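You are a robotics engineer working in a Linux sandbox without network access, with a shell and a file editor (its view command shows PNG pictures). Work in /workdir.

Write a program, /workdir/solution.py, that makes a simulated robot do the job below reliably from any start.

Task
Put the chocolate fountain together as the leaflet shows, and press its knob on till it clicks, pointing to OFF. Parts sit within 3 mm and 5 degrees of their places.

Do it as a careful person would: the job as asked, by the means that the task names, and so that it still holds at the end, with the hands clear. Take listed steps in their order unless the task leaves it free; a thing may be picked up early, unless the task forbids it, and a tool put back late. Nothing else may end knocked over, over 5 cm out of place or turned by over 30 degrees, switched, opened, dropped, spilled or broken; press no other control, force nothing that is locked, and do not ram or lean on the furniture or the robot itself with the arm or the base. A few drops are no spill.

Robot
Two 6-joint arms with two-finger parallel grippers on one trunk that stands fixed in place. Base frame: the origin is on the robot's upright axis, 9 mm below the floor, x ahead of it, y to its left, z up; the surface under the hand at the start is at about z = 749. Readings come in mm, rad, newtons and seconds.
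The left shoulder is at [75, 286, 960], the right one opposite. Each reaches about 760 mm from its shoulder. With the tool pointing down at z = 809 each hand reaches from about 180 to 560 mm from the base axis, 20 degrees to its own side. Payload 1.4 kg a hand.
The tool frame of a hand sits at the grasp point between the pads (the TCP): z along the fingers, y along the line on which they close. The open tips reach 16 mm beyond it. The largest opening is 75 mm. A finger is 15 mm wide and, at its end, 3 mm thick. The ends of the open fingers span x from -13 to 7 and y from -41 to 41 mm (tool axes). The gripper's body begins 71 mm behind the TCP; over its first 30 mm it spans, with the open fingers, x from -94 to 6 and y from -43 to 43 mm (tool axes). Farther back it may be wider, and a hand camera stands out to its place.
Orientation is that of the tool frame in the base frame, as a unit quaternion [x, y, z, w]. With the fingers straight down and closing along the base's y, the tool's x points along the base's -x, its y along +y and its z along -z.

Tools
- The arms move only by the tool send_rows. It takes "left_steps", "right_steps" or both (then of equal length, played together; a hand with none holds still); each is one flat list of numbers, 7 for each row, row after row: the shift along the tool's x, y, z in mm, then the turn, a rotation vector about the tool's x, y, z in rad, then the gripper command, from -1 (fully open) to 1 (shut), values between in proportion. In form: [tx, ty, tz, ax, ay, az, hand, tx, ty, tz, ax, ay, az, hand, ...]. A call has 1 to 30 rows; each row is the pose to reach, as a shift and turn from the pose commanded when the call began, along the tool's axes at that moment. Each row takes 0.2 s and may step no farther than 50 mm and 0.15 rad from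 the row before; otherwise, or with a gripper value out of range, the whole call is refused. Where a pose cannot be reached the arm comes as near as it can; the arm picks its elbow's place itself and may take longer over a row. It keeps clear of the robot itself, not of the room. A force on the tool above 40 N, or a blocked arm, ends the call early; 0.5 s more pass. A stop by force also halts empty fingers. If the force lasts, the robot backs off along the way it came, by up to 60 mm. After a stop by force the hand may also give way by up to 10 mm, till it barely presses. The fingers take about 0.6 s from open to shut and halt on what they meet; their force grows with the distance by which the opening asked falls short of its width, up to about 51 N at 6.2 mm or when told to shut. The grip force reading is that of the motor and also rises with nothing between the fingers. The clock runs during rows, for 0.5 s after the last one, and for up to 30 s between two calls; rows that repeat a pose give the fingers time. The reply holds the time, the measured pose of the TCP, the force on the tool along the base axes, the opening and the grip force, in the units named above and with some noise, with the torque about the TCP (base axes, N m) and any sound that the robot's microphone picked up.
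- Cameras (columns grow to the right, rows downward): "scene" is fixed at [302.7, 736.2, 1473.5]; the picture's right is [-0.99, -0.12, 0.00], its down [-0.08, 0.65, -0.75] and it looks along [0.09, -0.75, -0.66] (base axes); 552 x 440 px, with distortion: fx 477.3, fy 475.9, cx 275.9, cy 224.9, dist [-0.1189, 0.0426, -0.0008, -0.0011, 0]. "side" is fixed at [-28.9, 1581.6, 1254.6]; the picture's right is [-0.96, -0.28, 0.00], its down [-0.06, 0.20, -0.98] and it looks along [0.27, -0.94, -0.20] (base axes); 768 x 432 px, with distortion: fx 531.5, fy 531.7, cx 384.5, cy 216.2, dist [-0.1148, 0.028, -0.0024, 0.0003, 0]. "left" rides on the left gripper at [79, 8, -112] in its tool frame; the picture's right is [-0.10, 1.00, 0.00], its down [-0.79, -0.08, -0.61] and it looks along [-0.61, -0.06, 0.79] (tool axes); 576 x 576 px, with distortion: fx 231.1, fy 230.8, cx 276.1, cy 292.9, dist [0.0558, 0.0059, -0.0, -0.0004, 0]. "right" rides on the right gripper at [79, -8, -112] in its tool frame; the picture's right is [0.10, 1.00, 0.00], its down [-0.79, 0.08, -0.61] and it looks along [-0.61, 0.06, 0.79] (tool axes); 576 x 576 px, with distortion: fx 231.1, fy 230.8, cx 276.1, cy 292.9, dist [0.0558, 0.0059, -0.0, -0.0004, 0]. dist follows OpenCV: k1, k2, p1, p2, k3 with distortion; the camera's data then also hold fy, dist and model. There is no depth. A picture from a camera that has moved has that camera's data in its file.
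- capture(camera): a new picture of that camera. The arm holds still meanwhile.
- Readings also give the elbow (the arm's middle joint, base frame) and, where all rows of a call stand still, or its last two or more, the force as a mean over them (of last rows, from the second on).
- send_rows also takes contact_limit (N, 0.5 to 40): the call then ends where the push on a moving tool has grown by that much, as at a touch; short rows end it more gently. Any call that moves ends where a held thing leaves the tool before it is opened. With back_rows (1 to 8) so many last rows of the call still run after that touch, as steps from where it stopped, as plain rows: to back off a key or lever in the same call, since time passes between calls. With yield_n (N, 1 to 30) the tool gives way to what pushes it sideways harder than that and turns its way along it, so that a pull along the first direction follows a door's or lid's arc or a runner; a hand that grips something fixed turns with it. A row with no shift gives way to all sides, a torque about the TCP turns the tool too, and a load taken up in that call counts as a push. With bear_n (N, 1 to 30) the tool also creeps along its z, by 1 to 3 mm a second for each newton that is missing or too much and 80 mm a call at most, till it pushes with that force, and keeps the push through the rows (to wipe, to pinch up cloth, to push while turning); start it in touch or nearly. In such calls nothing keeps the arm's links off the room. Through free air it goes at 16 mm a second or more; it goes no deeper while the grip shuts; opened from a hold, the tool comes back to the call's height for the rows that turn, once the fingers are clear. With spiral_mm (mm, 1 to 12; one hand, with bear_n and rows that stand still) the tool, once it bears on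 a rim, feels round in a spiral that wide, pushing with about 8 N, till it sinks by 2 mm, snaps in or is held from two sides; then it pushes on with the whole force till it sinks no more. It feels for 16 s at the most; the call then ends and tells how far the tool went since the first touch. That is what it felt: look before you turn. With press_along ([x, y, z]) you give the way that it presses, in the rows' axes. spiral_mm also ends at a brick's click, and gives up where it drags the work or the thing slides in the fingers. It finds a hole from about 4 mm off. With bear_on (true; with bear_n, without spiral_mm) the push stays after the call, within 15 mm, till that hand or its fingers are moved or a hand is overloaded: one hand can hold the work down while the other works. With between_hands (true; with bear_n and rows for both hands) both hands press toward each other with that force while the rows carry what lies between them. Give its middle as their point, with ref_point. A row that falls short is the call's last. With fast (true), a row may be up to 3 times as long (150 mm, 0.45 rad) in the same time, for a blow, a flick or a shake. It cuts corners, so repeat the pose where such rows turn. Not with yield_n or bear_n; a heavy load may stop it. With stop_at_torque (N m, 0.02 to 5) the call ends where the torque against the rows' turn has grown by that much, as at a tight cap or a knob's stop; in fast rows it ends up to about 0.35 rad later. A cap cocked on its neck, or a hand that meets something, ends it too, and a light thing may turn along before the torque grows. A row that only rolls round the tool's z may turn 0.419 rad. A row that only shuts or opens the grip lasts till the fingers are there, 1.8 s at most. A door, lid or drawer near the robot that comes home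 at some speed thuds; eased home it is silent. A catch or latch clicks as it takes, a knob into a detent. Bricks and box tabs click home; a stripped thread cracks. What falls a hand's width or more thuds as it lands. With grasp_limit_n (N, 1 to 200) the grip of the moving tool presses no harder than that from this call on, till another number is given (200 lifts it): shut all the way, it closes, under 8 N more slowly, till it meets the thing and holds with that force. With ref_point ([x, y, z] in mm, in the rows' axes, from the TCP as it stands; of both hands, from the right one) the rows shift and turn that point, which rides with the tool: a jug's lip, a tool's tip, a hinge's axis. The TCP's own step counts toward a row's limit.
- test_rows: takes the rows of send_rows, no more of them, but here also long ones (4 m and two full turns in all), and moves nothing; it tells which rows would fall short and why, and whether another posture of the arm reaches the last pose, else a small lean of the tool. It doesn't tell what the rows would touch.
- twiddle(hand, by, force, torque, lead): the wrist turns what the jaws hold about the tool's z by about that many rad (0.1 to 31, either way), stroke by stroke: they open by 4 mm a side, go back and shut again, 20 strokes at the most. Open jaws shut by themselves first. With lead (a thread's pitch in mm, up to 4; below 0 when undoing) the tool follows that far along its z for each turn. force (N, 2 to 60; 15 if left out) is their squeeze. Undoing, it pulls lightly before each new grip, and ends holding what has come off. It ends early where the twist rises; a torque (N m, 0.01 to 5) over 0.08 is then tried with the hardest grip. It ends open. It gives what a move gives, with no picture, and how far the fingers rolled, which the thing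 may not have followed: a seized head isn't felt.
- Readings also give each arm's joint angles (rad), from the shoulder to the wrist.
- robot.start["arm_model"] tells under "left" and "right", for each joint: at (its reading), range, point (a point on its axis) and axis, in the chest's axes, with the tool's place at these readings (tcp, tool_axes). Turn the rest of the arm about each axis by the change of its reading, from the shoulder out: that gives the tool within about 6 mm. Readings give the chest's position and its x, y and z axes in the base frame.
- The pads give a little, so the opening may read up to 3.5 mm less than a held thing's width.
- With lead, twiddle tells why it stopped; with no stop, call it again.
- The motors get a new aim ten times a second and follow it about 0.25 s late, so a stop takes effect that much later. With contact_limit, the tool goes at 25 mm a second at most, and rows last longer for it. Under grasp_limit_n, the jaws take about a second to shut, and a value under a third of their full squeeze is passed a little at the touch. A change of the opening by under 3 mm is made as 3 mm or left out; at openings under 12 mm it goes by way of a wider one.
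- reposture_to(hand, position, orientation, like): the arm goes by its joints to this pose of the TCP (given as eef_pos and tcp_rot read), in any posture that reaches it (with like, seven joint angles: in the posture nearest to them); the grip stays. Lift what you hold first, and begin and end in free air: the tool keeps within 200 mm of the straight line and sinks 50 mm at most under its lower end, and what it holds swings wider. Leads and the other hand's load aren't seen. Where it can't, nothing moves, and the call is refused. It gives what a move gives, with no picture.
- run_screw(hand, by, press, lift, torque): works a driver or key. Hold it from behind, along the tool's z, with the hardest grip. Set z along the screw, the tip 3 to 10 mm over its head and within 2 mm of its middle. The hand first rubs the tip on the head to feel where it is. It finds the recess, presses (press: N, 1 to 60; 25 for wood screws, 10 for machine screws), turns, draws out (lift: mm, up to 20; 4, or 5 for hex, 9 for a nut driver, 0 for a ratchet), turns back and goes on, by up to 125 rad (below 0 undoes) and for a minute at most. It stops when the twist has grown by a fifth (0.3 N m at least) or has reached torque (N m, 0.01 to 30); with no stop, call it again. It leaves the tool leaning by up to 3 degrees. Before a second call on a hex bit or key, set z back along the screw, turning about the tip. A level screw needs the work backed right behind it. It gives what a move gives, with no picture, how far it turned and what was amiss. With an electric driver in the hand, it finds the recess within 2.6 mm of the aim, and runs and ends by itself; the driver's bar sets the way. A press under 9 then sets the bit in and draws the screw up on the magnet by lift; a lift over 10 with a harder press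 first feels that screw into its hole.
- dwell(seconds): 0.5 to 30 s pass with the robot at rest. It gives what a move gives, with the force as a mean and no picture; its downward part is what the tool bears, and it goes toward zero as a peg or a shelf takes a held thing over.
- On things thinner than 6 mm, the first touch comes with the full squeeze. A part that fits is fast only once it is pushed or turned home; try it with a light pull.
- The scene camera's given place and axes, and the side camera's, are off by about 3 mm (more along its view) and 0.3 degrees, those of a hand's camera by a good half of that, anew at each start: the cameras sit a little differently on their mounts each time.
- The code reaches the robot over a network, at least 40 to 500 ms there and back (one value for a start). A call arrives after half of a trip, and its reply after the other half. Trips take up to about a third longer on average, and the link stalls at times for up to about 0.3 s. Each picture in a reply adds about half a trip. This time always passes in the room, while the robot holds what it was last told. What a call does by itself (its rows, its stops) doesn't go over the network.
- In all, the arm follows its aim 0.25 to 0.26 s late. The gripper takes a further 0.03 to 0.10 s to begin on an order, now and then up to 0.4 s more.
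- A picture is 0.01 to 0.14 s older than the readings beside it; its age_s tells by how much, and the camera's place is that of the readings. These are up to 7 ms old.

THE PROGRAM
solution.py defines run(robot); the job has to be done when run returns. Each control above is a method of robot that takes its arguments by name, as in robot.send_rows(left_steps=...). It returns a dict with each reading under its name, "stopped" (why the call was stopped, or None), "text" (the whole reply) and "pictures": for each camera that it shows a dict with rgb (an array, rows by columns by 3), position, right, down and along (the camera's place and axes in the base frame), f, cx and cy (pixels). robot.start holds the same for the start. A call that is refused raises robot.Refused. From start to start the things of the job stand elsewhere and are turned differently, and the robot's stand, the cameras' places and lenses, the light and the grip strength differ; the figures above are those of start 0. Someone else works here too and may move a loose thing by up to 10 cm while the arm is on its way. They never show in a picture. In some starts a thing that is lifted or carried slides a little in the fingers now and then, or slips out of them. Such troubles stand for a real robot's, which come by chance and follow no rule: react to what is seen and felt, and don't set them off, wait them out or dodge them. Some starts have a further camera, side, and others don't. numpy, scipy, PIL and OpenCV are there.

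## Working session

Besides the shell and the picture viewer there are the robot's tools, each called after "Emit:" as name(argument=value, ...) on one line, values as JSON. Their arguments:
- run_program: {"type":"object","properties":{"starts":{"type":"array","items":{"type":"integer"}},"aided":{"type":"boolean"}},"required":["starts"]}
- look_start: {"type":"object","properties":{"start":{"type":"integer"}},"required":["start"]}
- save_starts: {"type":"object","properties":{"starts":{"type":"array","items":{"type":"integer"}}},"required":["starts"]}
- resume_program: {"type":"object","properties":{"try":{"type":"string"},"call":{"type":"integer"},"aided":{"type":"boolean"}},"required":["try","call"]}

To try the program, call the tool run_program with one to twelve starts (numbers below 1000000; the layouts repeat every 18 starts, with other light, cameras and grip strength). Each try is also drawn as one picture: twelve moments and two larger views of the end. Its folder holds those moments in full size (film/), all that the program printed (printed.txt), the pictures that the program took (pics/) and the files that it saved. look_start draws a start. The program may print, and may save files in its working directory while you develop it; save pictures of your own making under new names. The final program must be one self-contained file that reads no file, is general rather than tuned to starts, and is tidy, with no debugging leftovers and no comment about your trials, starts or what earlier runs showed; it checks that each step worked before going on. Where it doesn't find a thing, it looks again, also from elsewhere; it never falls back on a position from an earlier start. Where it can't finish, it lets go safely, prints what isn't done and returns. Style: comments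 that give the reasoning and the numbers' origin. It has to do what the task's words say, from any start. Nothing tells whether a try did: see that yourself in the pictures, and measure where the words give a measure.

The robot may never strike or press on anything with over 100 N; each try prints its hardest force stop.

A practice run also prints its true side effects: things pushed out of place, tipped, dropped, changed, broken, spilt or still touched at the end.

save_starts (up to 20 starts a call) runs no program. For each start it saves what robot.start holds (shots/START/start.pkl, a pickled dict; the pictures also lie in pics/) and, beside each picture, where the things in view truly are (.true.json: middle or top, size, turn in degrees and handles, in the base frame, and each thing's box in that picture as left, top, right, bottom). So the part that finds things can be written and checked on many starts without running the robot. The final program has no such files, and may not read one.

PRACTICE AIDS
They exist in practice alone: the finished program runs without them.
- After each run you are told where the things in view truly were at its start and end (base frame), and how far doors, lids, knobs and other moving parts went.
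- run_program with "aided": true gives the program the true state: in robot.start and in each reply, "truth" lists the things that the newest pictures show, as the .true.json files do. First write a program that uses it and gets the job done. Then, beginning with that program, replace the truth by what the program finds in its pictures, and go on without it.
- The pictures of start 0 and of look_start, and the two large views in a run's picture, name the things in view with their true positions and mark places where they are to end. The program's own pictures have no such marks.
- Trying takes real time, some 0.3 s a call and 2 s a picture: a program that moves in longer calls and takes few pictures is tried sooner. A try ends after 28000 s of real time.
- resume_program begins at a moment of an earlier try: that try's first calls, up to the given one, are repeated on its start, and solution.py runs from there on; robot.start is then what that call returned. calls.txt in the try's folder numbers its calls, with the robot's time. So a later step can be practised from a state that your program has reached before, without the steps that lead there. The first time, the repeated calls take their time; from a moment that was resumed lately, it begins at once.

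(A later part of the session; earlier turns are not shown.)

```bash
cd /workdir && cat src/e_vision.py
```

```text
# ---------------------------------------------------------------- matching outlines to pictures
# The parts are mirror steel and take on the colours of the room, so only their edges are used.

def edge_field(image, blur):
    """Per pixel, strength (0 to 1) times the cosine and sine of twice the gradient's direction."""
    gx, gy = cv2.Sobel(image, -1, 1, 0, scale=0.125), cv2.Sobel(image, -1, 0, 1, scale=0.125)
    xx, yy, xy = (cv2.transform(a * b, np.ones((1, 3))) for a, b in ((gx, gx), (gy, gy), (gx, gy)))
    total = xx + yy + 0.025 ** 2  # wood grain and camera noise stay under this gradient
    return cv2.GaussianBlur(np.dstack([(xx - yy) / total, 2 * xy / total]), (0, 0), blur)


def sample(image, uv, how=cv2.INTER_LINEAR):
    uv = np.clip(uv, -9, 9999).astype(np.float32)
    return cv2.remap(image, uv[..., 0], uv[..., 1], how)


def doubled(normals):
    return np.stack([normals[..., 0] ** 2 - normals[..., 1] ** 2, 2 * normals[..., 0] * normals[..., 1]], -1)


class View:
    """One picture, with the arms as they stood when it was taken."""

    def __init__(self, world, camera, picture):
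        self.world, self.camera = world, camera
        self.arms = {side: copy.copy(arm) for side, arm in world.arms.items()}
        self.focal = np.array([picture["f"], picture.get("fy", picture["f"])])
        self.centre = np.array([picture["cx"], picture["cy"]])
        self.dist = picture.get("dist", [0] * 5)
        rgb = np.asarray(picture["rgb"], np.float32)[:365 if camera in SIDES else None]  # then comes the hand's body
        self.image = cv2.GaussianBlur(np.sqrt(rgb / 255), (0, 0), 0.6)
        self.fields, self.seen = {}, {}

    def share(self, *names, points=20):
        """The share of these parts' edge points that were found; nan if too few are in sight to tell."""
        shares, counts = np.transpose([self.seen.get(name, (0, 0)) for name in names])
        return shares @ counts / counts.sum() if counts.sum() >= points else np.nan

    def eye(self):
        return self.world.frame(self.camera + " camera", self.arms)[0]

    def field(self, blur):
        if blur not in self.fields:
            self.fields[blur] = edge_field(self.image, blur)
        return self.fields[blur]

    def project(self, X, eye):
        Y = (X - eye[:3, 3].astype(X.dtype)) @ eye[:3, :3].astype(X.dtype)
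        depth = np.maximum(Y[..., 2], 0.3 * np.hypot(Y[..., 0], Y[..., 1]) + 1e-6)
        x, y = Y[..., 0] / depth, Y[..., 1] / depth
        k1, k2, p1, p2, k3 = self.dist
        r = np.minimum(x * x + y * y, 3.2 if self.camera in SIDES else 1)  # the lens model ends at the corners
        g = 1 + r * (k1 + r * (k2 + r * k3))
        return np.stack([x * g + 2 * p1 * x * y + p2 * (r + 2 * x * x),
                         y * g + p1 * (r + 2 * y * y) + 2 * p2 * x * y], -1) * self.focal + self.centre

    def within(self, uv):
        return ((uv > 4) & (uv < np.array(self.image.shape[1::-1]) - 5)).all(-1)

    def robot_solids(self):
        """What of the robot can get in the way: convex pieces (as planes) and balls."""
        solids, balls = [box_planes(*np.array(box)) for box in TRUNK], []
        for side, arm in self.arms.items():
            points, axes, T = self.world.links(side, arm.q[None])
            solids += [planes @ inverse(T[0]) for planes in hand_planes(arm.gap)]
            if side != self.camera:
                centres, radii = link_balls(points, axes)
                balls += [np.c_[centres[0], radii], np.c_[apply(T[0], WRIST_BALLS[:, :3]), WRIST_BALLS[:, 3] + 4]]
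        return solids, np.vstack(balls)

    def covers(self):
        return (*self.robot_solids(), {name: self.world.frame(name, self.arms)[0] for name in self.world.parts()})

    def shows(self, W, eye, covers, but=None):
        """Which points are in the picture, and behind neither the robot nor a part."""
        solids, balls, parts = covers
        at, shown = eye[:3, 3], self.within(self.project(W, eye))
        for planes in solids:
            shown[shown] = ~behind_planes(W[shown], at, planes)
        shown[shown] = (ray_distance(W[shown], at, balls[:, :3]) > balls[:, 3]).all(1)
        names = [name for name in parts if name != but]
        passes = ray_distance(W, at, np.reshape([middle(name, parts[name]) for name in names], (-1, 3)))
        for name, distance in zip(names, passes.T):
            near = shown & (distance < np.hypot(SHAPES[name].span, SHAPES[name].height / 2))
            if near.any():
                shown[near] = ~SHAPES[name].hides(apply(inverse(parts[name]), W[near]), apply(inverse(parts[name]), at))
        return shown

    def outline(self, name, T, eye, covers):
        """The edge points of a part at T that show: in its own frame, in the picture, and their normals there."""
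        X, along, trust = SHAPES[name].edges(apply(inverse(T), eye[:3, 3]), self.focal[0])
        shown = self.shows(apply(T, X), eye, covers, name)
        uv = self.project(apply(T, X[shown]), eye)
        tangent = unit(self.project(apply(T, (X + 0.1 * along)[shown]), eye) - uv)
        return X[shown], uv, tangent[:, ::-1] * [-1, 1], trust[shown]

    def agreement(self, uv, normals, blur=0.6):
        """For each of k sets of points (k, n, 2): how well the picture's edges run through them, up to 1."""
        return (sample(self.field(blur), uv) * doubled(normals).astype(np.float32)).sum(2).mean(1)

    def nearest_edges(self, uv, normals, reach):
        """The edge nearest to each point along its normal, and how clear it is (0 to 1)."""
        t = np.arange(-reach - 1, reach + 1.01, 0.25)
        line, along = uv[:, None] + t[:, None] * normals[:, None], (normals[:, ::-1] * [1, -1])[:, None]
        colours = sum(sample(self.image, line + k * along, cv2.INTER_CUBIC) for k in (-1, 0, 1)) / 3
        step, t = np.linalg.norm(colours[:, 4:] - colours[:, :-4], axis=2), t[3:-3]
        before, here, after = step[:, :-2], step[:, 1:-1], step[:, 2:]
        merit = ((here > before) & (here >= after)) * np.minimum(here, 0.08) * np.exp(-1.4 * (t / reach) ** 2)
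        best = np.arange(len(uv)), merit.argmax(1)
        a, b, c = before[best], here[best], after[best]
        found = uv + (t[best[1]] + 0.25 * np.clip(0.5 * (a - c) / (a - 2 * b + c - 1e-9), -1, 1))[:, None] * normals
        parallel = (unit(sample(self.field(0.6), found[None])[0]) * doubled(normals)).sum(1) > 0.6
        return found, np.clip((b - 0.015) / 0.04, 0, 1) * parallel * (merit[best] > 0)

    def relative(self, name):
        """How a part moves against the camera for each unknown."""
        return self.world.frame(name, self.arms)[1] - self.world.frame(self.camera + " camera", self.arms)[1]

    def search(self, names, P):
        """Where these parts may be several pixels from their believed places, shifts the belief to the
        best match among thousands of guesses, drawn ever closer round the best ones.
        P is the doubt to draw from; what is left of it once they are pinned down is given back."""
        world, eye, covers = self.world, self.eye(), self.covers()
        outlines = {name: self.outline(name, covers[2][name], eye, covers) for name in names}
        if sum(len(o[0]) for o in outlines.values()) < 12:
            return P
        rng = np.random.default_rng(0)
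        W = np.vstack([apply(covers[2][name], o[0]) for name, o in outlines.items()])
        some = rng.permutation(len(W))[:220]
        W, normals = W[some], np.vstack([o[2] for o in outlines.values()])[some]
        B, pivot = self.relative(max(names, key=lambda name: len(outlines[name][0]))), W.mean(0)
        B[:3] += np.cross(B[3:].T, pivot).T
        spread = np.linalg.cholesky(B @ P @ B.T + 1e-12 * np.eye(6))

        def pixels(guesses):
            moves = guesses @ spread.T
            return self.project(apply(pose(pivot + moves[:, :3], rotation(moves[:, 3:])), W - pivot).astype(np.float32), eye)

        doubt = np.sqrt(((pixels(np.eye(6)) - pixels(np.zeros((1, 6)))) ** 2).sum((0, 2)).mean())
        if doubt < 1.5:
            return P
        count = int(np.clip(100 * doubt, 300, 1200))
        guesses = np.vstack([np.zeros(6), rng.normal(size=(3 * count, 6))])
        for stage, blur in enumerate([b for b in (5, 4, 3, 3, 2, 2, 1.3) if b < doubt / 1.5] + [1.3, 0.6]):
            merit = self.agreement(pixels(guesses), normals, blur) * np.exp(-0.006 * (guesses ** 2).sum(1))
            best = guesses[np.argsort(-merit)[:25]]
            guesses = np.vstack([best, best[rng.integers(0, 25, count)] + 0.6 * (
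                best[rng.integers(0, 25, count)] - best[rng.integers(0, 25, count)]) * rng.random((count, 1))
                + rng.normal(size=(count, 6)) * 0.35 * 0.7 ** stage * rng.random((count, 1))])
        gain = np.linalg.solve(spread, B @ P).T
        world.x = world.x + gain @ best[0]
        return P - 0.999 * gain @ gain.T

    def absorb(self, groups=(), weight=1.0):
        """Corrects the belief by this picture. Gives, for each part in sight, the share of its edge
        points that were found and their number. groups: lists of parts to search for first."""
        world = self.world
        world.renew_play(self.arms)
        believed, names, P = world.x.copy(), world.parts(), world.P
        for group in groups:
            P = self.search(group, P)
        for reach in (3.5, 2.2, 1.5, 1.5):
            eye, covers, matches, seen = self.eye(), self.covers(), {}, {}
            for name in names:
                X, uv, normals, trust = self.outline(name, covers[2][name], eye, covers)
                if len(X) >= 8:
                    found, clear = self.nearest_edges(uv, normals, reach)
                    share = np.average(clear * (np.linalg.norm(found - uv, axis=1) < 0.8 * reach), weights=trust)
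                    seen[name] = share, len(X)
                    if share > 0.25:  # clutter gives up to about 0.3, a true match 0.5 and more
                        matches[name] = X, found, normals, clear * trust ** 2 * min(4 * share - 1, 1)
            names = list(seen)
            for _ in range(3):
                H, g = self.evidence(matches, reach / 2.5)
                blend = np.eye(len(g)) + weight * world.P @ H
                world.x = world.x + np.linalg.solve(blend, weight * world.P @ g + believed - world.x)
        P = np.linalg.solve(blend, world.P)
        world.P = (P + P.T) / 2
        return seen

    def evidence(self, matches, scatter):
        """The normal equations that the matched edge points give for the unknowns."""
        world = self.world
        eye, C = world.frame(self.camera + " camera", self.arms)
        H, g = np.zeros_like(world.P), np.zeros_like(world.x)
        for name, (X, found, normals, clear) in matches.items():
            T, A = world.frame(name, self.arms)
            W = apply(T, X)
            uv = self.project(W + 0.01 * np.eye(4, 3)[:, None], eye)
            miss = ((found - uv[3]) * normals).sum(1)
            slope = ((uv[:3] - uv[3]) * normals).sum(2).T / 0.01
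            J = np.c_[slope, np.cross(W, slope)]
            # An edge is good to 0.4 pixels, but neighbours err together: a part counts as 20 points at most.
            w = clear / (1 + (miss / scatter) ** 2) ** 2 / 0.4 ** 2 * min(1, 20 / (clear.sum() + 1))
            if name == "knob":  # in shade its rim is lost, so its size says nothing of its distance
                away = slope @ (T - eye)[:3, 3]
                J -= np.outer(away, w * away @ J) / (w @ away ** 2 + 1e-9)
            H += (A - C).T @ (J.T * w @ J) @ (A - C)
            g += (A - C).T @ (J.T @ (w * miss))
        return H, g

    def read_mark(self):
        """The knob's edges are red on red, and tell its turn poorly. From close by, the long axis of its
        white mark tells it to half a degree."""
        world, eye, covers = self.world, self.eye(), self.covers()
        T, X = covers[2]["knob"], np.array(list(itertools.product(np.arange(0.5, 14.6, 0.25), np.arange(-4, 4.1, 0.25), [24])))
        sight = apply(inverse(T), eye[:3, 3])
        if np.linalg.norm(sight) < 260 and unit(sight)[2] > 0.55 and self.shows(apply(T, X), eye, covers, "knob").mean() > 0.9:
            green = sample(self.image, self.project(apply(T, X), eye)[None], cv2.INTER_CUBIC)[0, :, 1] ** 2
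            white = np.maximum(green - 0.65 * np.percentile(green, 25) - 0.35 * green.max(), 1e-9)
            centre, spread = np.average(X, 0, white), np.cov(X.T, aweights=white)
            if np.hypot(centre[0] - 7.6, centre[1]) < 1.7 and np.allclose(np.sqrt(np.diag(spread)), [2.5, 0.9, 0], atol=0.35):
                angle = np.arctan2(2 * spread[0, 1], spread[0, 0] - spread[1, 1]) / 2
                world.anchor["knob"] = world.anchor["knob"] @ pose(R=turn(2, angle))


# ---------------------------------------------------------------- finding parts on the table

# Besides its edges, this tells the heading of a part that is not round: a blend of red, green and blue, points
# that have much of it and points that have little. Wood lies round the grey panel; the red fin has a white mark.
MARKS = {"base": ((2, 0, -1), [(x, y, 0) for x in (105, 125, 145) for y in (-58, 58)] + [(182, -20, 0), (182, 20, 0)],
                  [(x, y, 30.5) for x in (105, 125, 145) for y in (-28, 28)] + [(153, -20, 30.5), (153, 20, 30.5)]),
         "knob": ((0, 1, 0), [(x, 0, 24.5) for x in (5, 8, 11)], [(-x, 0, 24.5) for x in (5, 8, 11)])}


class TableMap:
    """Several pictures laid onto level planes over a patch of the table, where rings are circles."""

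    CELL = 1.5

    def __init__(self, world, views, low, high):
        self.world, self.views = world, [(view, view.eye(), view.covers()) for view in views]
        x, y = np.meshgrid(*(np.arange(a, b, self.CELL) for a, b in zip(low, high)))
        self.places = np.dstack([x, y, 0 * x + world.where("table")[2, 3]]).astype(np.float32)
        self.fields = {}

    def blend(self, height, measure):
        """The mean over the pictures of measure(picture laid on the plane); near ones count more."""
        X = self.places + np.float32([0, 0, height])
        few, total, weights = X[3::6, 3::6], 0, 0.02
        for view, eye, covers in self.views:
            on_table = few + (few - eye[:3, 3]) * height / (eye[2, 3] - few[..., 2:])  # known parts are left out
            shown = view.shows(on_table.reshape(-1, 3), eye, covers).reshape(few.shape[:2])
            weight = shown * np.minimum(view.focal[0] / np.linalg.norm(few - eye[:3, 3], axis=2), 1) ** 2
            weight = cv2.resize(cv2.erode(weight.astype(np.float32), None), X.shape[1::-1])[..., None]
            flat = sample(view.image, view.project(X, eye))
            usual = np.median(flat[3::6, 3::6][shown | ~shown.any()], axis=0)  # the table's own colour
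            total, weights = total + weight * measure(flat, usual), weights + weight
        return total / weights

    def ring(self, radius, height):
        if height not in self.fields:
            self.fields[height] = self.blend(height, lambda flat, _: edge_field(flat, 0.8))
        n = int(radius / self.CELL) + 3
        out = np.dstack(np.meshgrid(np.arange(-n, n + 1), np.arange(-n, n + 1)))
        band = np.exp(-(np.linalg.norm(out, axis=2) - radius / self.CELL) ** 2)
        kernel = doubled(unit(out)) * (band / band.sum())[..., None]
        return sum(cv2.filter2D(self.fields[height][..., i], -1, kernel[..., i]) for i in (0, 1))

    def stands_out(self, name, height):
        """How far the colour is from the wood's: toward red for the knob, and toward white for the
        others, whose upper sides mirror the ceiling."""
        def measure(flat, usual):
            if name == "knob":
                return (flat / (flat.sum(2, keepdims=True) + 0.1) - usual / (usual.sum() + 0.1)) @ np.float32([[1], [-1], [0]])
            return np.clip((flat - usual) @ np.float32([[-0.5], [0], [1.5]]) - 0.03, 0, 0.15)
        return self.blend(height, measure)[..., 0]

    def patch(self, field, name, T):
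        """How much more of a field lies within the outline from above of a part at T than round it."""
        n = int((max(SHAPES[name].span, SHAPES[name].height / 2) + 25) / self.CELL)
        corners = cv2.convexHull(np.round(apply(T, SHAPES[name].skin)[:, :2] / self.CELL + n).astype(np.int32))
        inner = cv2.fillConvexPoly(np.zeros((2 * n + 1, 2 * n + 1), np.float32), corners, 1)
        outer = cv2.dilate(inner, cv2.getStructuringElement(cv2.MORPH_ELLIPSE, (21, 21))) - inner
        return cv2.filter2D(field, -1, inner / inner.sum() - outer / outer.sum())

    def peaks(self, votes, count):
        cells = np.argwhere(votes == cv2.dilate(votes, np.ones((9, 9))))
        return [tuple(cell) for cell in cells[np.argsort(-votes[tuple(cells.T)])[:count]]]

    def guesses(self, name, fallen):
        """Lists of poses that are worth trying, one list for each likely place, and how far off they may be."""
        shape = SHAPES[name]
        if name == "auger":
            yield [self.world.where("peg") @ AUGER_ON_PEG], 1
        for tilt in [0] + TIPPED.get(name, []) * fallen:
            T = tipped(name, tilt)
            if tilt % 180 == 0 and name not in ("knob", "auger"):  # by the rings that nothing overhangs
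                eye = apply(inverse(T), (2e3, 0, 1e4))
                votes = sum(np.sqrt(r) * self.ring(r, round(apply(T, z * UP)[2], 1)) for r, z, sharp in shape.outline
                            if sharp and shape.hides(r * HEADINGS[:, :3, 0] + z * UP, eye).mean() < 0.3)
                for cell in self.peaks(votes, 8):
                    yield [pose(self.places[cell]) @ T], 8 if name == "base" or fallen else 3
            else:  # by its colour
                rests = HEADINGS[::1 if tilt % 180 else 2] @ T
                field = self.stands_out(name, 0.8 * shape.radius)
                votes = np.array([self.patch(field, name, T) for T in rests])
                for cell in self.peaks(votes.max(0), 3 + fallen):
                    likeliest = np.argsort(-votes[:, cell[0], cell[1]])[:int(1500 / shape.height)]
                    yield pose(self.places[cell]) @ rests[likeliest], 16 if tilt else 8

    def contrast(self, name, T):
        """How much a part's two kinds of MARKS differ; hidden ones add nothing."""
        W, total, weights = apply(T, np.vstack(MARKS[name][1:])), 0.0, 1e-9
        for view, eye, (solids, balls, parts) in self.views:
            shown = view.shows(W, eye, (solids, balls, {**parts, name: T})).reshape(2, -1)
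            if shown.any(1).all():
                light, dark = (sample(view.image, view.project(W, eye)[None]) @ MARKS[name][0]).reshape(2, -1)
                weight = (view.focal[0] / np.linalg.norm(T[:3, 3] - eye[:3, 3])) ** 2
                total += weight * np.mean((np.median(light[shown[0]]) - dark) * shown[1])
                weights += weight
        return total / weights

    def match(self, name, T, reach):
        """How well the whole outline fits near pose T (about 0.6 for a true one), and where best."""
        steps = np.unique(np.linspace(-reach, reach, max(int(reach) + 1, 7)))
        shifts = np.array(list(itertools.product(steps, steps, [0])), np.float32)
        total, weights = np.zeros(len(shifts)), 3.0
        for view, eye, covers in self.views:
            X, _, normals, _ = view.outline(name, T, eye, covers)
            if len(X):
                weight = min(view.focal[0] / np.linalg.norm(T[:3, 3] - eye[:3, 3]), 1)
                total += weight * len(X) * view.agreement(view.project(np.float32(apply(T, X)) + shifts[:, None], eye), normals)
                # The panel's faint edges only add, or the best heading would be the one that hides them.
                weights += weight * np.sum(np.hypot(X[:, 0], X[:, 1]) < SHAPES[name].radius + 1)
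        T = shifted(T, shifts[total.argmax()])
        return total.max() / weights + (0.5 * self.contrast(name, T) if name in MARKS else 0), T

    def refine(self, name, poses, reach):
        best = [self.match(name, T, reach) for T in poses]
        for kept, step, reach in ((3, 0.04, 3), (1, 0.014, 1.5)) if len(poses) > 1 else ():
            best = [self.match(name, spun(T, middle(name, T), k * step), reach)
                    for _, T in sorted(best, key=first)[-kept:] for k in range(-2, 3)]
        return max(best, key=first)

    def find(self, names, fallen=False):
        """(score, name, pose) for each part, best first; no two are put in the same place."""
        found = [(*self.refine(name, *guess), name) for name in names for guess in self.guesses(name, fallen)]
        taken = {name: self.world.where(name) for name in self.world.held_by("table")}
        for score, T, name in sorted(found, key=first, reverse=True):
            if name not in taken and not any(overlap(name, T, other, U) for other, U in taken.items()):
                if name == "base":
                    score, T = self.refine(name, T @ pose(R=turn(2, np.radians(np.arange(0, 360, 3)))), 0)
                taken[name] = T
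                yield score, name, T


def overlap(name, T, other, U):
    if {name, other} == {"auger", "peg"}:
        return False
    axes = [apply(at, np.outer(np.linspace(0.2, 0.8, 7), UP * SHAPES[part].height))[:, :2] for part, at in ((name, T), (other, U))]
    return np.linalg.norm(axes[0][:, None] - axes[1], axis=2).min() < 0.7 * (SHAPES[name].radius + SHAPES[other].radius)
```

```bash
cd /workdir && cat src/d_world.py src/g_job.py src/i_run.py
```

```text
# ---------------------------------------------------------------- what is believed to be where

class World:
    """A Kalman filter over a tree of frames: table, parts, cameras and the two arms.

    The hands are up to 6 degrees from where they are read, so every picture also calibrates the
    arm that took it: its mount, each joint's offset, its sag under weight, and its play, which is
    drawn afresh whenever the joint moves. A frame has six unknowns: a shift and a turn away from
    its anchor, both along its parent's axes.
    """

    PLAY = np.array([0.002, 0.001, 0.001, 0.002, 0.0025, 0.0025])  # rad left over once the rest is fitted

    def __init__(self, arms, pictures):
        self.arms = arms
        self.x, self.P = np.zeros(0), np.zeros((0, 0))
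        self.slot, self.parent, self.anchor = {}, {}, {}
        self.travelled = {side: np.zeros(6) for side in SIDES}
        self.unseen = 205.0  # the height of the tallest part that has yet to be found
        self.covered = np.zeros((0, 2))
        self.put("table", None, pose(740 * UP), [0, 0, 10, 0, 0, 0])
        for side in SIDES:
            self.put(side + " root", None, pose(ROOT[side]), [10, 8, 8, 0.012, 0.02, 0.005])
            self.reset(side + " offsets", [0.02, 0.02, 0.03, 0.06, 0.06, 0.04])
            self.reset(side + " sag", [0, 0.0007, 0.001, 0.004, 0.004, 0.004])
            self.x[self.slot[side + " sag"]] = [0, 0.001, 0.0005, 0.008, 0.008, 0.008]  # rad for each N m
            self.reset(side + " play", self.PLAY)
            mount = inverse(forward(side, arms[side].q)) @ camera_pose(pictures[side])
            self.put(side + " camera", side, mount, [1.2] * 3 + [0.003] * 3)
        for name in set(pictures) - set(SIDES):
            self.put(name + " camera", None, camera_pose(pictures[name]), [3] * 3 + [0.005] * 3)
        self.first_doubt = self.P.copy()

    def relax(self, share):
        """Gives the calibration a share of its first doubt back, so that a bad match does not stick."""
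        n = len(self.first_doubt)
        self.P[:n, :n] += share ** 2 * self.first_doubt

    def reset(self, name, doubt):
        if name not in self.slot:
            self.slot[name] = slice(len(self.x), len(self.x) + 6)
            self.x, self.P = np.pad(self.x, (0, 6)), np.pad(self.P, (0, 6))
        s = self.slot[name]
        self.x[s] = self.P[s] = self.P[:, s] = 0
        self.loosen(name, doubt)

    def loosen(self, name, doubt):
        """doubt: how far off each of the six unknowns may be, or rows of ways in which they may be off together."""
        ways = np.diag(doubt) if np.ndim(doubt) == 1 else doubt
        self.P[self.slot[name], self.slot[name]] += ways.T @ ways

    def put(self, name, parent, at, doubt):
        self.parent[name], self.anchor[name] = parent, at
        self.reset(name, doubt)

    def renew_play(self, arms):
        for side in SIDES:
            s = self.slot[side + " play"]
            kept = np.exp(-np.abs(arms[side].travelled - self.travelled[side]) / 0.01)
            self.travelled[side] = arms[side].travelled
            self.x[s] *= kept
            self.P[s] *= kept[:, None]
            self.P[:, s] *= kept
            self.loosen(side + " play", self.PLAY * np.sqrt(1 - kept ** 2))

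    def local(self, name):
        x, at = self.x[self.slot[name]], self.anchor[name]
        return pose(at[:3, 3] + x[:3], rotation(x[3:]) @ at[:3, :3])

    def frame(self, name, arms=None):
        """A frame's pose, and its motion (shift at the origin, turn) for each unknown: 6 x n."""
        if name is None:
            return np.eye(4), np.zeros((6, len(self.x)))
        if name in SIDES:
            arm = (arms or self.arms)[name]
            A = self.frame(name + " root")[1]
            points, axes, T = self.links(name, arm.q, arm.load)
            motion = np.vstack([np.cross(points, axes).T, axes.T])
            A[:, self.slot[name + " offsets"]] = A[:, self.slot[name + " play"]] = motion
            A[:, self.slot[name + " sag"]] = motion * joint_loads(name, arm.q, arm.load)
            return T, A
        above, A = self.frame(self.parent[name], arms)
        T, R = above @ self.local(name), above[:3, :3]
        A[:, self.slot[name]] = np.block([[R, np.cross(T[:3, 3], R.T).T], [0 * R, R]])
        return T, A

    def where(self, name):
        return self.frame(name)[0]

    def mount(self, side):
        return self.local(side + " camera")

    def parts(self):
        return [name for name in SHAPES if self.bottom(name) in self.parent]

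    def bottom(self, name):
        """The lowest part of the stack that a part is in."""
        return self.bottom(self.parent[name]) if self.parent.get(name) in SHAPES else name

    def stack(self, bottom):
        return [name for name in SHAPES if self.bottom(name) == bottom]

    def held_by(self, parent):
        return [name for name in self.parts() if self.parent[name] == parent]

    def poses(self):
        return {name: self.where(name) for name in self.parts()}

    def patch(self, more=np.zeros((0, 2))):
        """The sides of the patch of table on which parts have been seen."""
        for name in self.held_by("table"):
            self.covered = np.vstack([self.covered, apply(self.where(name), SHAPES[name].skin)[:, :2]])
            self.covered = self.covered[ConvexHull(self.covered).vertices]
        return ConvexHull(np.vstack([self.covered, more])).equations

    def fence(self):
        """The same with the robot's own plate taken in."""
        return self.patch(list(itertools.product(*np.transpose(TRUNK[0])[:2])))

    def joint_error(self, side, q, load=None):
        offsets, sag, play = (self.x[self.slot[side + kind]] for kind in (" offsets", " sag", " play"))
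        return offsets + play + sag * joint_loads(side, q, load or self.arms[side].load)

    def links(self, side, q, load=None):
        """Like chain, but where the arm truly is when its joints read q."""
        points, axes, T = chain(side, q + self.joint_error(side, q, load))
        G = self.local(side + " root") @ pose(-ROOT[side])
        return apply(G, points), axes @ G[:3, :3].T, G @ T

    def joints(self, side, T):
        """What the joints have to read for the tool to be truly at T."""
        true = backward(side, pose(ROOT[side]) @ inverse(self.local(side + " root")) @ T)
        q = true - self.joint_error(side, true - self.x[self.slot[side + " offsets"]])
        return true - self.joint_error(side, q)


def camera_pose(picture):
    axes = np.array([picture["right"], picture["down"], picture["along"]], float).T
    return pose(picture["position"], Rotation.from_matrix(axes).as_matrix())
# ---------------------------------------------------------------- moving and looking

LARGE = ["base", "basin", "large tier", "medium tier", "small tier"]
SMALL = ["long tube", "medium tube", "short tube", "crown", "peg", "knob"]
SPREAD = np.array([400, 560])  # how far from the base, along x and y, parts are looked for

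# The mm and rad by which a part is searched for in a picture, if it may have been ...
SHOVED = np.array([14, 14, 0, 0, 0, 0.25])  # moved on the table
SLID = np.array([4, 0.3, 4, 0.01, 0.09, 0.01])  # sliding and swinging between the pads
PERCHED = np.array([1, 1, 8, 0.05, 0.05, 0.1])  # left short of its seat

# Shares of a part's edge points: true matches give 0.45 to 0.95, clutter up to about 0.3.
SEEN, UNSEEN = 0.45, 0.3


class Job:
    def __init__(self, robot):
        self.robot = robot
        self.arms = {}
        for side in SIDES:
            self.arms[side] = Arm(robot, side, self.arms)
        self.world = World(self.arms, robot.start["pictures"])
        self.doubtful = set()  # parts that were not seen where they should have been
        self.astray = set()  # parts that have surely left their believed poses
        self.carry = None  # the latest Carry

    # ------------------------------------------------------------ moving

    def travel(self, side, q):
        room = Room(self.world, side)
        way = room.route(self.arms[side].q, q)
        path = np.vstack([room.line(a, b, 4) for a, b in zip(way, way[1:])])
        # The wrist trails its aim by most of a row, so the rows are short where there is little room.
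        rows = np.cumsum(4 / np.clip(0.8 * room.clearance(path), 8, 40)).astype(int)
        self.arms[side].follow(path[np.diff(rows, append=np.inf) > 0])

    def park(self, side):
        if np.abs(self.arms[side].q - PARK).max() > 0.1 and not self.world.held_by(side):
            self.travel(side, PARK)

    def straight(self, side, T, step):
        """Joints along the straight way from where the tool is to T."""
        now = self.world.where(side)
        shift, twist = T[:3, 3] - now[:3, 3], rotvec(T[:3, :3] @ now[:3, :3].T)
        t = np.linspace(0, 1, int(max(np.linalg.norm(shift), 100 * np.linalg.norm(twist)) / step) + 2)[1:, None]
        return self.world.joints(side, pose(now[:3, 3] + t * shift, rotation(t * twist) @ now[:3, :3]))

    def slide(self, side, T):
        self.arms[side].follow(self.straight(side, T, 8))

    def within_reach(self, side, T, pivot):
        """A nearly straight arm is unsteady, so the tool is tipped outward by up to 2.5 degrees
        where that bends the elbow by three times as much."""
        tips = np.radians(np.linspace(0, 2.5, 26))
        options = pose(pivot, rotation(np.outer(tips, level(self.arms[side].q[0] - np.pi / 2)))) @ shifted(T, -pivot)
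        return options[(np.minimum(self.world.joints(side, options)[:, 2], 0.72) - 3 * tips).argmax()]

    def ease(self, side, T, point=np.zeros(3), swings=9, free=True):
        """Shakes the tool along to T. Gives how far a point of the tool's frame has ended from its goal."""
        arm, joints = self.arms[side], np.ones(6)
        path = self.straight(side, self.within_reach(side, T, apply(T, point)), 3.5)
        if abs(path[-1, 0] - arm.q[0]) < 0.008:
            # The first joint comes to rest least exactly, so it stays and the wrist makes up for it.
            J = jacobian(side, path[-1], apply(forward(side, path[-1]), point)) * np.c_[[1, 1, 1, 50, 50, 15]]
            path = path + (path[:, :1] - arm.q[0]) * np.r_[-1, np.linalg.lstsq(J[:, 1:], J[:, 0], rcond=None)[0]]
            joints[0] = arm.trim[0] = 0
        arm.shake(path, joints, swings, free)
        return apply(self.world.where(side), point) - apply(T, point)

    # ------------------------------------------------------------ looking

    def look(self, camera, weight=1.0, focus=None, doubt=None):
        """Takes a picture into the belief. The part named by focus may have shifted by about doubt
        since it was last seen; that is believed only if it makes for a clearly better match."""
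        world = self.world
        view = View(world, camera, self.robot.capture(camera=camera)["pictures"][camera])
        world.renew_play(view.arms)
        before = world.x.copy(), world.P.copy()
        groups = [[name for name in world.parts() if world.parent[name] not in SIDES]] + [[name] for name in world.parts()]
        view.seen = view.absorb(groups, weight)
        if view.share(focus) < 0.75:
            steady = world.x, world.P, view.seen
            share, (world.x, world.P) = view.share(focus), before
            world.loosen(focus, doubt)
            view.seen = view.absorb([[name for name in groups[0] if name != focus], [focus]], weight)
            if not view.share(focus) > max(share + 0.12, SEEN):
                world.x, world.P, view.seen = steady
        if view.share("knob") > SEEN:
            view.read_mark()
        for name in world.held_by("table"):
            if view.share(*world.stack(name), points=45) < 0.2:
                self.doubtful.add(name)
            elif view.share(*world.stack(name), points=45) > SEEN:
                self.doubtful.discard(name)
        return view

    def look_at(self, point, sides=None, distance=380, slope=60, across=None, **how):
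        """One picture of a point by a free hand, the nearer one first, in a list; an empty list if neither can."""
        for side in sides or SIDES[::1 if point[1] > 0 else -1]:
            try:
                if not self.world.held_by(side):
                    self.park(OTHER[side])
                    self.travel(side, plan_view(self.world, side, point, distance, slope, across))
                    return [self.look(side, 0.2, **how)]
            except Trouble:
                continue
        return []

    def sees(self, name, views, side):
        """Whether a fitted part shows in its place: in these views, or else in closer ones by either hand."""
        for camera, slope in ((side, 30), (OTHER[side], 40)):
            if not any(view.share(name) > SEEN for view in views):
                views += self.look_at(middle(name, self.world.where(name)), [camera], 220, slope, focus=name, doubt=PERCHED)
        return not np.fmax.reduce([view.share(name) for view in views] + [np.nan]) < UNSEEN + 0.1

    def stand(self, name, T, doubt):
        """Enters a part that stands or lies on the table at T."""
        world = self.world
        rise, tilt = (0.2, 0.002) if lean(T) < 1 else (1.5, 0.06)  # what has fallen may rest on something
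        world.put(name, "table", inverse(world.where("table")) @ T, [doubt, doubt, rise, tilt, tilt, 0.05])
        self.doubtful.discard(name)
        self.astray.discard(name)
        if name == "base" and "shaft" not in world.parent:
            world.put("shaft", name, SHAFT_ON_BASE, [0.7, 0.3, 0.5, 0, 0, 0])
        if (name == "peg" and "auger" not in world.parent) or (name == "auger" and lean(T) < 30):  # it stands nowhere else
            world.put("auger", "peg", AUGER_ON_PEG, [0.3, 0.3, 0.3, 0.006, 0.006, 0])

    def discover(self, views, names, centre, reach, doubt=3.0, least=0.4):
        table = TableMap(self.world, views, centre[:2] - reach, centre[:2] + reach)
        for score, name, T in list(table.find(names)):
            if score > least:
                self.stand(name, T, doubt)

    def survey(self):
        """Finds all parts, and calibrates both arms on them."""
        world = self.world
        view = View(world, "scene", self.robot.start["pictures"]["scene"])
        focus = centre = apply(world.where("table"), (410, 0, 0))  # of all that the arms can reach
        self.discover([view], ["basin", "base"], focus, np.array([390, 600]), 15, 0.45)
        if world.parts():
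            view.absorb()
            focus = np.mean([world.where(name)[:3, 3] for name in world.held_by("table")], 0)
            centre = world.where(world.parts()[0])[:3, 3]
        views = [view for side in SIDES for view in self.look_at(focus, [side])]
        for dy, dx in itertools.product((-340, -150, 50, 250), (-120, 170)):
            views += self.look_at(centre + (dx, dy, 0))
        # The better the arms are known, the better the pictures agree, and the other way round.
        for share, least in ((0.3, 0.35), (0.15, 0.4), (0.05, 0.4)):
            for name in world.parts():
                world.parent.pop(name)
            for names in (LARGE, SMALL):
                self.discover(views, names, centre, SPREAD, least=least)
                centre = world.where("base")[:3, 3] if "base" in world.parent else centre
                world.relax(share)
                for view in sorted(views, key=lambda view: -sum(a * n for a, n in view.seen.values())):
                    view.seen = view.absorb([world.parts()] + [[name] for name in names if name in world.parent], 0.5)
        world.covered = np.zeros((0, 2))
        for name in LARGE + SMALL:
            if name not in world.parts():
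                self.hunt(name, centre, SPREAD, views)
        world.unseen = 0.0

    def hunt(self, name, centre, reach, views, fallen=False):
        """Looks for a part ever farther round centre: by turns at the likeliest place and at a new one.
        The more of the table has been seen, the poorer a match will do."""
        visited, fresh = [], []
        for k in range(13):
            extent = np.minimum(reach + 45 * k, SPREAD)
            table = TableMap(self.world, views + fresh, centre[:2] - extent, centre[:2] + extent)
            score, _, T = next(table.find([name], fallen), (0, name, None))
            unchecked = score > 0.2 and all(np.linalg.norm(point - middle(name, T)) > 70 for point in visited)
            if score > 0.43 - 0.011 * k and not unchecked:
                self.stand(name, T, 3.0)
                for view in fresh:
                    view.absorb([[name]], 0.5)
                return
            # Steps of 2.4 rad spread the new places evenly.
            visited.append(middle(name, T) if unchecked else centre + 0.5 * np.r_[extent, 0] * level(2.4 * k))
            fresh += self.look_at(visited[-1], distance=260, across=(-1) ** k)  # from left and right by turns
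        raise Trouble(f"the {name} is nowhere to be seen")

    def find_again(self, name):
        """Looks for a part where it was, then round about. Meanwhile the arms keep above its height."""
        world = self.world
        was, parent = middle(name, world.where(name)), world.parent[name]
        world.unseen = SHAPES["auger" if name == "peg" else name].height + 10
        try:
            if name not in self.astray:
                for view in self.look_at(was, distance=320, focus=name, doubt=SHOVED * (1 + (len(world.stack(name)) > 2))):
                    if view.share(name, *world.stack(name)) > 0.55:
                        self.doubtful.discard(name)
                        return
            del world.parent[name]
            self.hunt(name, was, 220, [self.look("scene", 0.2)] + self.look_at(was, distance=320), True)
        finally:
            world.parent.setdefault(name, parent)
            world.unseen = 0.0

    def tidy(self):
        """Parks the free hands and finds what has gone missing."""
        for name in [name for name in SHAPES if name in self.doubtful | self.astray] + [None]:
            for side in SIDES:
                self.park(side)
            if name and not (name == "peg" and self.world.parent["auger"] != "peg"):
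                self.find_again(name)


# ---------------------------------------------------------------- the job

def better_base(world, first_heading):
    """A pose of the base in which the knob's seat is easier to get at, or None if it is good as it is.

    The turn from the first heading stays at 23 degrees, well within the 30 allowed. It is made about a
    point 100 mm along the panel, so that a sideways pull does most of it; the middle moves some 20 mm.
    """
    base = world.where("base")
    others = np.vstack([apply(T, SHAPES[name].skin) for name, T in world.poses().items() if world.bottom(name) != "base"])
    finished = {**{name: seat(world, name) for name in STEPS}, "base": base, "shaft": world.where("shaft")}

    def cost(T):
        moved = {name: T @ inverse(base) @ at for name, at in finished.items()}
        return cheapest("knob", rate(world, "knob", moved["knob"], 18, True, moved))

    options = [(cost(base) - 3, None)]
    for degrees in (-23, 23, -16, 16) if options[0][0] > 4 else ():
        angle = wrap(first_heading + np.radians(degrees) - heading(base[:, 0]))
        # The soft arm may leave the boss behind, so there has to be room for a turn about the boss, too.
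        poses = [spun(base, apply(base, (x, 0, 0)), angle) for x in (100, 60, 20)]
        if 0.08 < abs(angle) < 0.5 and min(SHAPES["base"].distance(apply(inverse(T), others)).min() for T in poses) > 6:
            options.append((cost(poses[1]), poses[0]))
    return min(options, key=first)[1]


def turn_base(job):
    """A panel that faces away is out of reach once the basin is on, so the bare base is turned a little."""
    world = job.world
    first_heading = heading(world.where("base")[:, 0])
    for _ in range(3):
        job.tidy()
        T = better_base(world, first_heading)
        move = T is not None and Move("base", rate(world, "base", world.where("base"), 10), rate(world, "base", T, 10))
        if not move or np.isinf(move.cost):
            return
        carry = Carry(job, "base", move)
        try:
            carry.drag(T)
        except Trouble:
            carry.give_up()
            job.astray.add("base")


def neighbours(world, name):
    """The loose parts that leave less than a hand's room beside a part, the nearest first."""
    skin = apply(world.where(name), SHAPES[name].skin)
    gaps = [(SHAPES[other].distance(apply(inverse(world.where(other)), skin)).min(), other)
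            for other in world.held_by("table") if other in STEPS and other != name]
    return [other for gap, other in sorted(gaps) if gap < 60]


def bring(job, name, later=None):
    """Takes a part to its seat, or with later (see plan_carry) only to a handier place on the table."""
    world, failed, spot = job.world, [], None
    for attempt in range(9):
        job.tidy()
        if seated(world, name):
            return
        if world.parent[name] not in SIDES:
            move, spot = plan_carry(world, name, seat_rates(world, name), failed, later)
            if move is None and not later and neighbours(world, name):
                bring(job, neighbours(world, name)[0], {name: world.where(name)})
                continue
            if move is None:
                raise Trouble(f"no grasp takes the {name} to its place")
            job.carry = Carry(job, name, move)
        try:
            if world.parent[name] not in SIDES:
                job.carry.take()
            if spot is None:
                job.carry.fit()
            else:
                job.carry.set_down(spot)
                if later:
                    return
        except Trouble as trouble:
            if attempt or not isinstance(trouble, Missing):
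                failed.append(job.carry.move)
            try:
                # The auger's peg is no easier to hit than its seat, so it stays in the hand for the next try.
                job.carry.give_up(keep=isinstance(trouble, (Missing, Stuck) if name == "auger" else Missing))
            except Trouble:
                job.carry.give_up()
    if not seated(world, name):
        raise Trouble(f"the {name} could not be fitted")


def make_room(job):
    """Parts are moved out of the way first where the basin has to be drawn past them, or where the growing
    fountain would hem them in."""
    world, order = job.world, list(STEPS)
    for k, name in list(enumerate(order))[2:]:
        job.tidy()
        at, out, later = world.where(name), way_out(world, "basin"), {part: seat(world, part) for part in order[:k]}
        drawn = shifted(world.where("basin"), out)
        if out.any() and np.linalg.norm((drawn - at)[:2, 3]) < SHAPES["basin"].radius + SHAPES[name].radius + 25:
            later = {"basin": drawn}
        else:
            then = cheapest(name, rate(world, name, at, 55, moved=later))
            if then <= 9 or then <= cheapest(name, rate(world, name, at, 55)) + 4:
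                continue
        with contextlib.suppress(Trouble):  # it may still be got at in its turn
            bring(job, name, later)


def inspect(job):
    """Looks at the whole fountain from both sides, and gives the parts that are not seen in their places."""
    world = job.world
    views = [view for side in SIDES for view in job.look_at(apply(world.where("base"), (30, 0, 150)), [side], 330, 35)]
    covered = [name for name in STEPS if name == "auger" or "tube" in name]  # each was seen before the next went on
    return [name for name in STEPS if not ((name in covered or job.sees(name, views, "left")) and seated(world, name))]


def run(robot):
    job, undone = Job(robot), list(STEPS)
    try:
        job.survey()
        turn_base(job)
        make_room(job)
        while undone:
            bring(job, undone[0])
            undone.pop(0)
        undone = inspect(job)
    except Trouble as trouble:
        print(f"Stopping: {trouble}.")
        if job.carry and job.carry.holding():
            with contextlib.suppress(Trouble):
                job.carry.give_up()
    for side in SIDES:
        with contextlib.suppress(Trouble):
            job.park(side)
    print(f"Not fitted: {', '.join(undone)}." if undone else "The fountain is put together, with its knob at OFF.")
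```

```bash
cd /workdir && cat tmp/b1.py dev/kyaw.py tmp/e30.py dev/ed.py dev/build.py dev/resume.py; cat dev/lib.py
```

```text
exec(open('/workdir/dev/lib.py').read())
R=Run('035_start168');ims=[]
for k in range(115,129):
    v=R.view(k);w=v.world;T=w.where('knob');t=[t for t in R.truth(k) if TN.get(t['name'])=='knob'];s=apply(inverse(T),v.eye()[:3,3])
    a=w.anchor['knob'].copy();v.read_mark();d=np.degrees(heading((inverse(a)@w.anchor['knob'])[:,0]))
    print(k,v.camera,'belief',round(np.degrees(heading(T[:,0]))-90,1),'true',t and (t[0]['yaw'],t[0]['tilt']),'dist',round(np.linalg.norm(s)),'up',round(unit(s)[2],2),'mark',d)
    if k in(115,117,118,120,121,122,125,126,127,128): 
        h=22*v.focal[0]/np.linalg.norm(s)*1.5;ims.append(cv2.resize(crop(v,middle('knob',T),h,130/h,True,k),(260,260)))
cv2.imwrite('tmp/a.png',np.vstack([np.hstack(ims[:5]),np.hstack(ims[5:])]))
exec(open('/workdir/dev/lib.py').read())
# knob yaw, true vs believed, at each look once it is in the hand
for d in [d for a in sys.argv[1:] for d in sorted(glob.glob(f'/workdir/runs/{a}'))]:
    R=Run(os.path.basename(d));out=[];by=None
    for k,(n,cam,pre,post) in enumerate(R.snap):
        T={TN.get(t['name']):t for t in R.truth(k) or ()}
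        if 'base' in T: by=T['base']['yaw']
        if post[0]['parent'].get('knob') in('left','right','shaft') and 'knob' in T and by is not None:
            j=R.job(pre);thaw(j,post);w=j.world
            if np.linalg.norm((w.where('knob')-seat(w,'knob'))[:3,3])<30:
                out.append(f"{n}:{(T['knob']['yaw']-by+180)%360-180:.0f}/{np.degrees(heading((inverse(seat(w,'knob'))@w.where('knob'))[:,0])):.0f}"+'*'*(w.parent['knob']=='shaft'))
                eb=(np.degrees(heading(w.where('base')[:,0]))-(by-90)+180)%360-180
    if out: print(os.path.basename(d),f'base err {eb:.1f}',' '.join(out[::2][-14:]+out[-1:]))
def main(robot):
    job=resumed(robot)
    todo=[n for n in STEPS if not seated(job.world,n)][:1]
    for n in todo: bring(job,n)
    for s in SIDES: job.park(s)
def sub(f,a,b,n=1):
    f=f if '/' in f else '/workdir/src/'+{'a':'a_geometry','b':'b_parts','c':'c_arm','d':'d_world','e':'e_vision','f':'f_plan','g':'g_job','h':'h_carry','i':'i_run'}[f]+'.py'
    t=open(f).read();assert t.count(a)>=1,(f,a);open(f,'w').write(t.replace(a,b) if n==0 else t.replace(a,b,n))
import sys,glob
# python3 dev/build.py [extra files...]  -> solution.py
mods=sorted(glob.glob('/workdir/src/*.py'))
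def text(extra=()): return '\n\n\n'.join(open(f).read().strip('\n') for f in mods+list(extra))+'\n'
if __name__=='__main__':
    t=text(sys.argv[1:]);compile(t,'solution.py','exec');open('/workdir/solution.py','w').write(t);print(t.count('\n'),'lines')
# python3 dev/resume.py extra.py RUN:CALL [RUN:CALL ...] -> solution.py that thaws the state whose clock matches
import sys,pickle,base64,zlib
sys.path.insert(0,'/workdir/dev');from build import text
S={}
for a in sys.argv[2:]:
    r,n=a.split(':');n=int(n);st=pickle.load(open(f'/workdir/runs/{r}/state.pkl','rb'))[n]
    log=pickle.load(open(f'/workdir/runs/{r}/log.pkl','rb'));e=[e for e in log if e[0]=='go' and e[3]<=n][-1][4]
    S[a]=(st,{k:v for k,v in e.items() if k!='pictures'},n)
open('/workdir/tmp/_st.py','w').write(f'''import base64,zlib
_S=pickle.loads(zlib.decompress(base64.b64decode({base64.b64encode(zlib.compress(pickle.dumps(S)))!r})))
def resumed(robot):
    now=robot.dwell(seconds=0.5)
    key=min(_S,key=lambda k:sum(np.abs(np.array(_S[k][1][s+'_eef_pos'])-now[s+'_eef_pos']).sum() for s in SIDES));st,e,n=_S[key];print('resumed',key)
    robot.n=n+1;job=blank_job(robot);thaw(job,st);robot.job=job
    for A in job.arms.values(): A.note(now)
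    if len(st[4])==4:
        name,side,mv,a=st[4];m=Move.__new__(Move);m.__dict__.update(mv);m.grasp=Grasp.__new__(Grasp);m.grasp.__dict__.update(mv['grasp']);job.carry=Carry(job,name,m)
    return job
''')
t=text(['/workdir/dev/hooks.py','/workdir/dev/stub.py','/workdir/dev/trace.py','/workdir/tmp/_st.py',sys.argv[1]]);compile(t,'s','exec');open('/workdir/solution.py','w').write(t);print(len(t))
import os;os.environ["OMP_NUM_THREADS"]=os.environ["OPENBLAS_NUM_THREADS"]="1"
import glob,sys
sys.path.insert(0,'/workdir/dev')
for _f in sorted(glob.glob('/workdir/src/*.py'))+['/workdir/dev/hooks.py','/workdir/dev/stub.py']: exec(compile(open(_f).read(),_f,'exec'))
from sheet import grid,pics,up
LAYOUTS=list(range(18))+[25,29,36,43,50,56,65,79,82]
import json,os
class Run:
    def __init__(s,name):
        d=glob.glob(f'/workdir/runs/{name}')[0];s.d=d;s.log=pickle.load(open(d+'/log.pkl','rb'));s.snap=pickle.load(open(d+'/snap.pkl','rb'));s.state=pickle.load(open(d+'/state.pkl','rb'))
        s.caps={e[3]:e for e in s.log if e[0]=='cap'};s.start=s.log[0][1]
    def job(s,st):
        j=blank_job(FakeRobot(s.start));thaw(j,st);return j
    def view(s,k,post=True):
        n,cam,pre,po=s.snap[k];j=s.job(pre)
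        if post: thaw(j,po)
        return View(j.world,cam,s.caps[n][2]['pictures'][cam])
    def truth(s,k): return s.caps[s.snap[k][0]][2].get('truth')
def crop(v,point,half=70,sc=4,dots=True,label=''):
    eye=v.eye();c=v.project(np.array([point],float),eye)[0];M=np.array([[sc,0,-(c[0]-half)*sc],[0,sc,-(c[1]-half)*sc]])
    im=cv2.warpAffine((v.image[:,:,::-1]**1.6*255).astype(np.uint8),M,(int(2*half*sc),)*2,flags=cv2.INTER_CUBIC);cov=v.covers()
    for n,T in cov[2].items() if dots else ():
        for u in v.outline(n,T,eye,cov)[1]: cv2.circle(im,tuple(np.round((M@np.r_[u,1])*8).astype(int)),9,(255,0,255),-1,cv2.LINE_AA,3)
    im=np.ascontiguousarray(im[::-1,::-1]) if v.camera in SIDES else im
    cv2.putText(im,str(label),(5,22),0,.7,(0,0,255),2);return im
```

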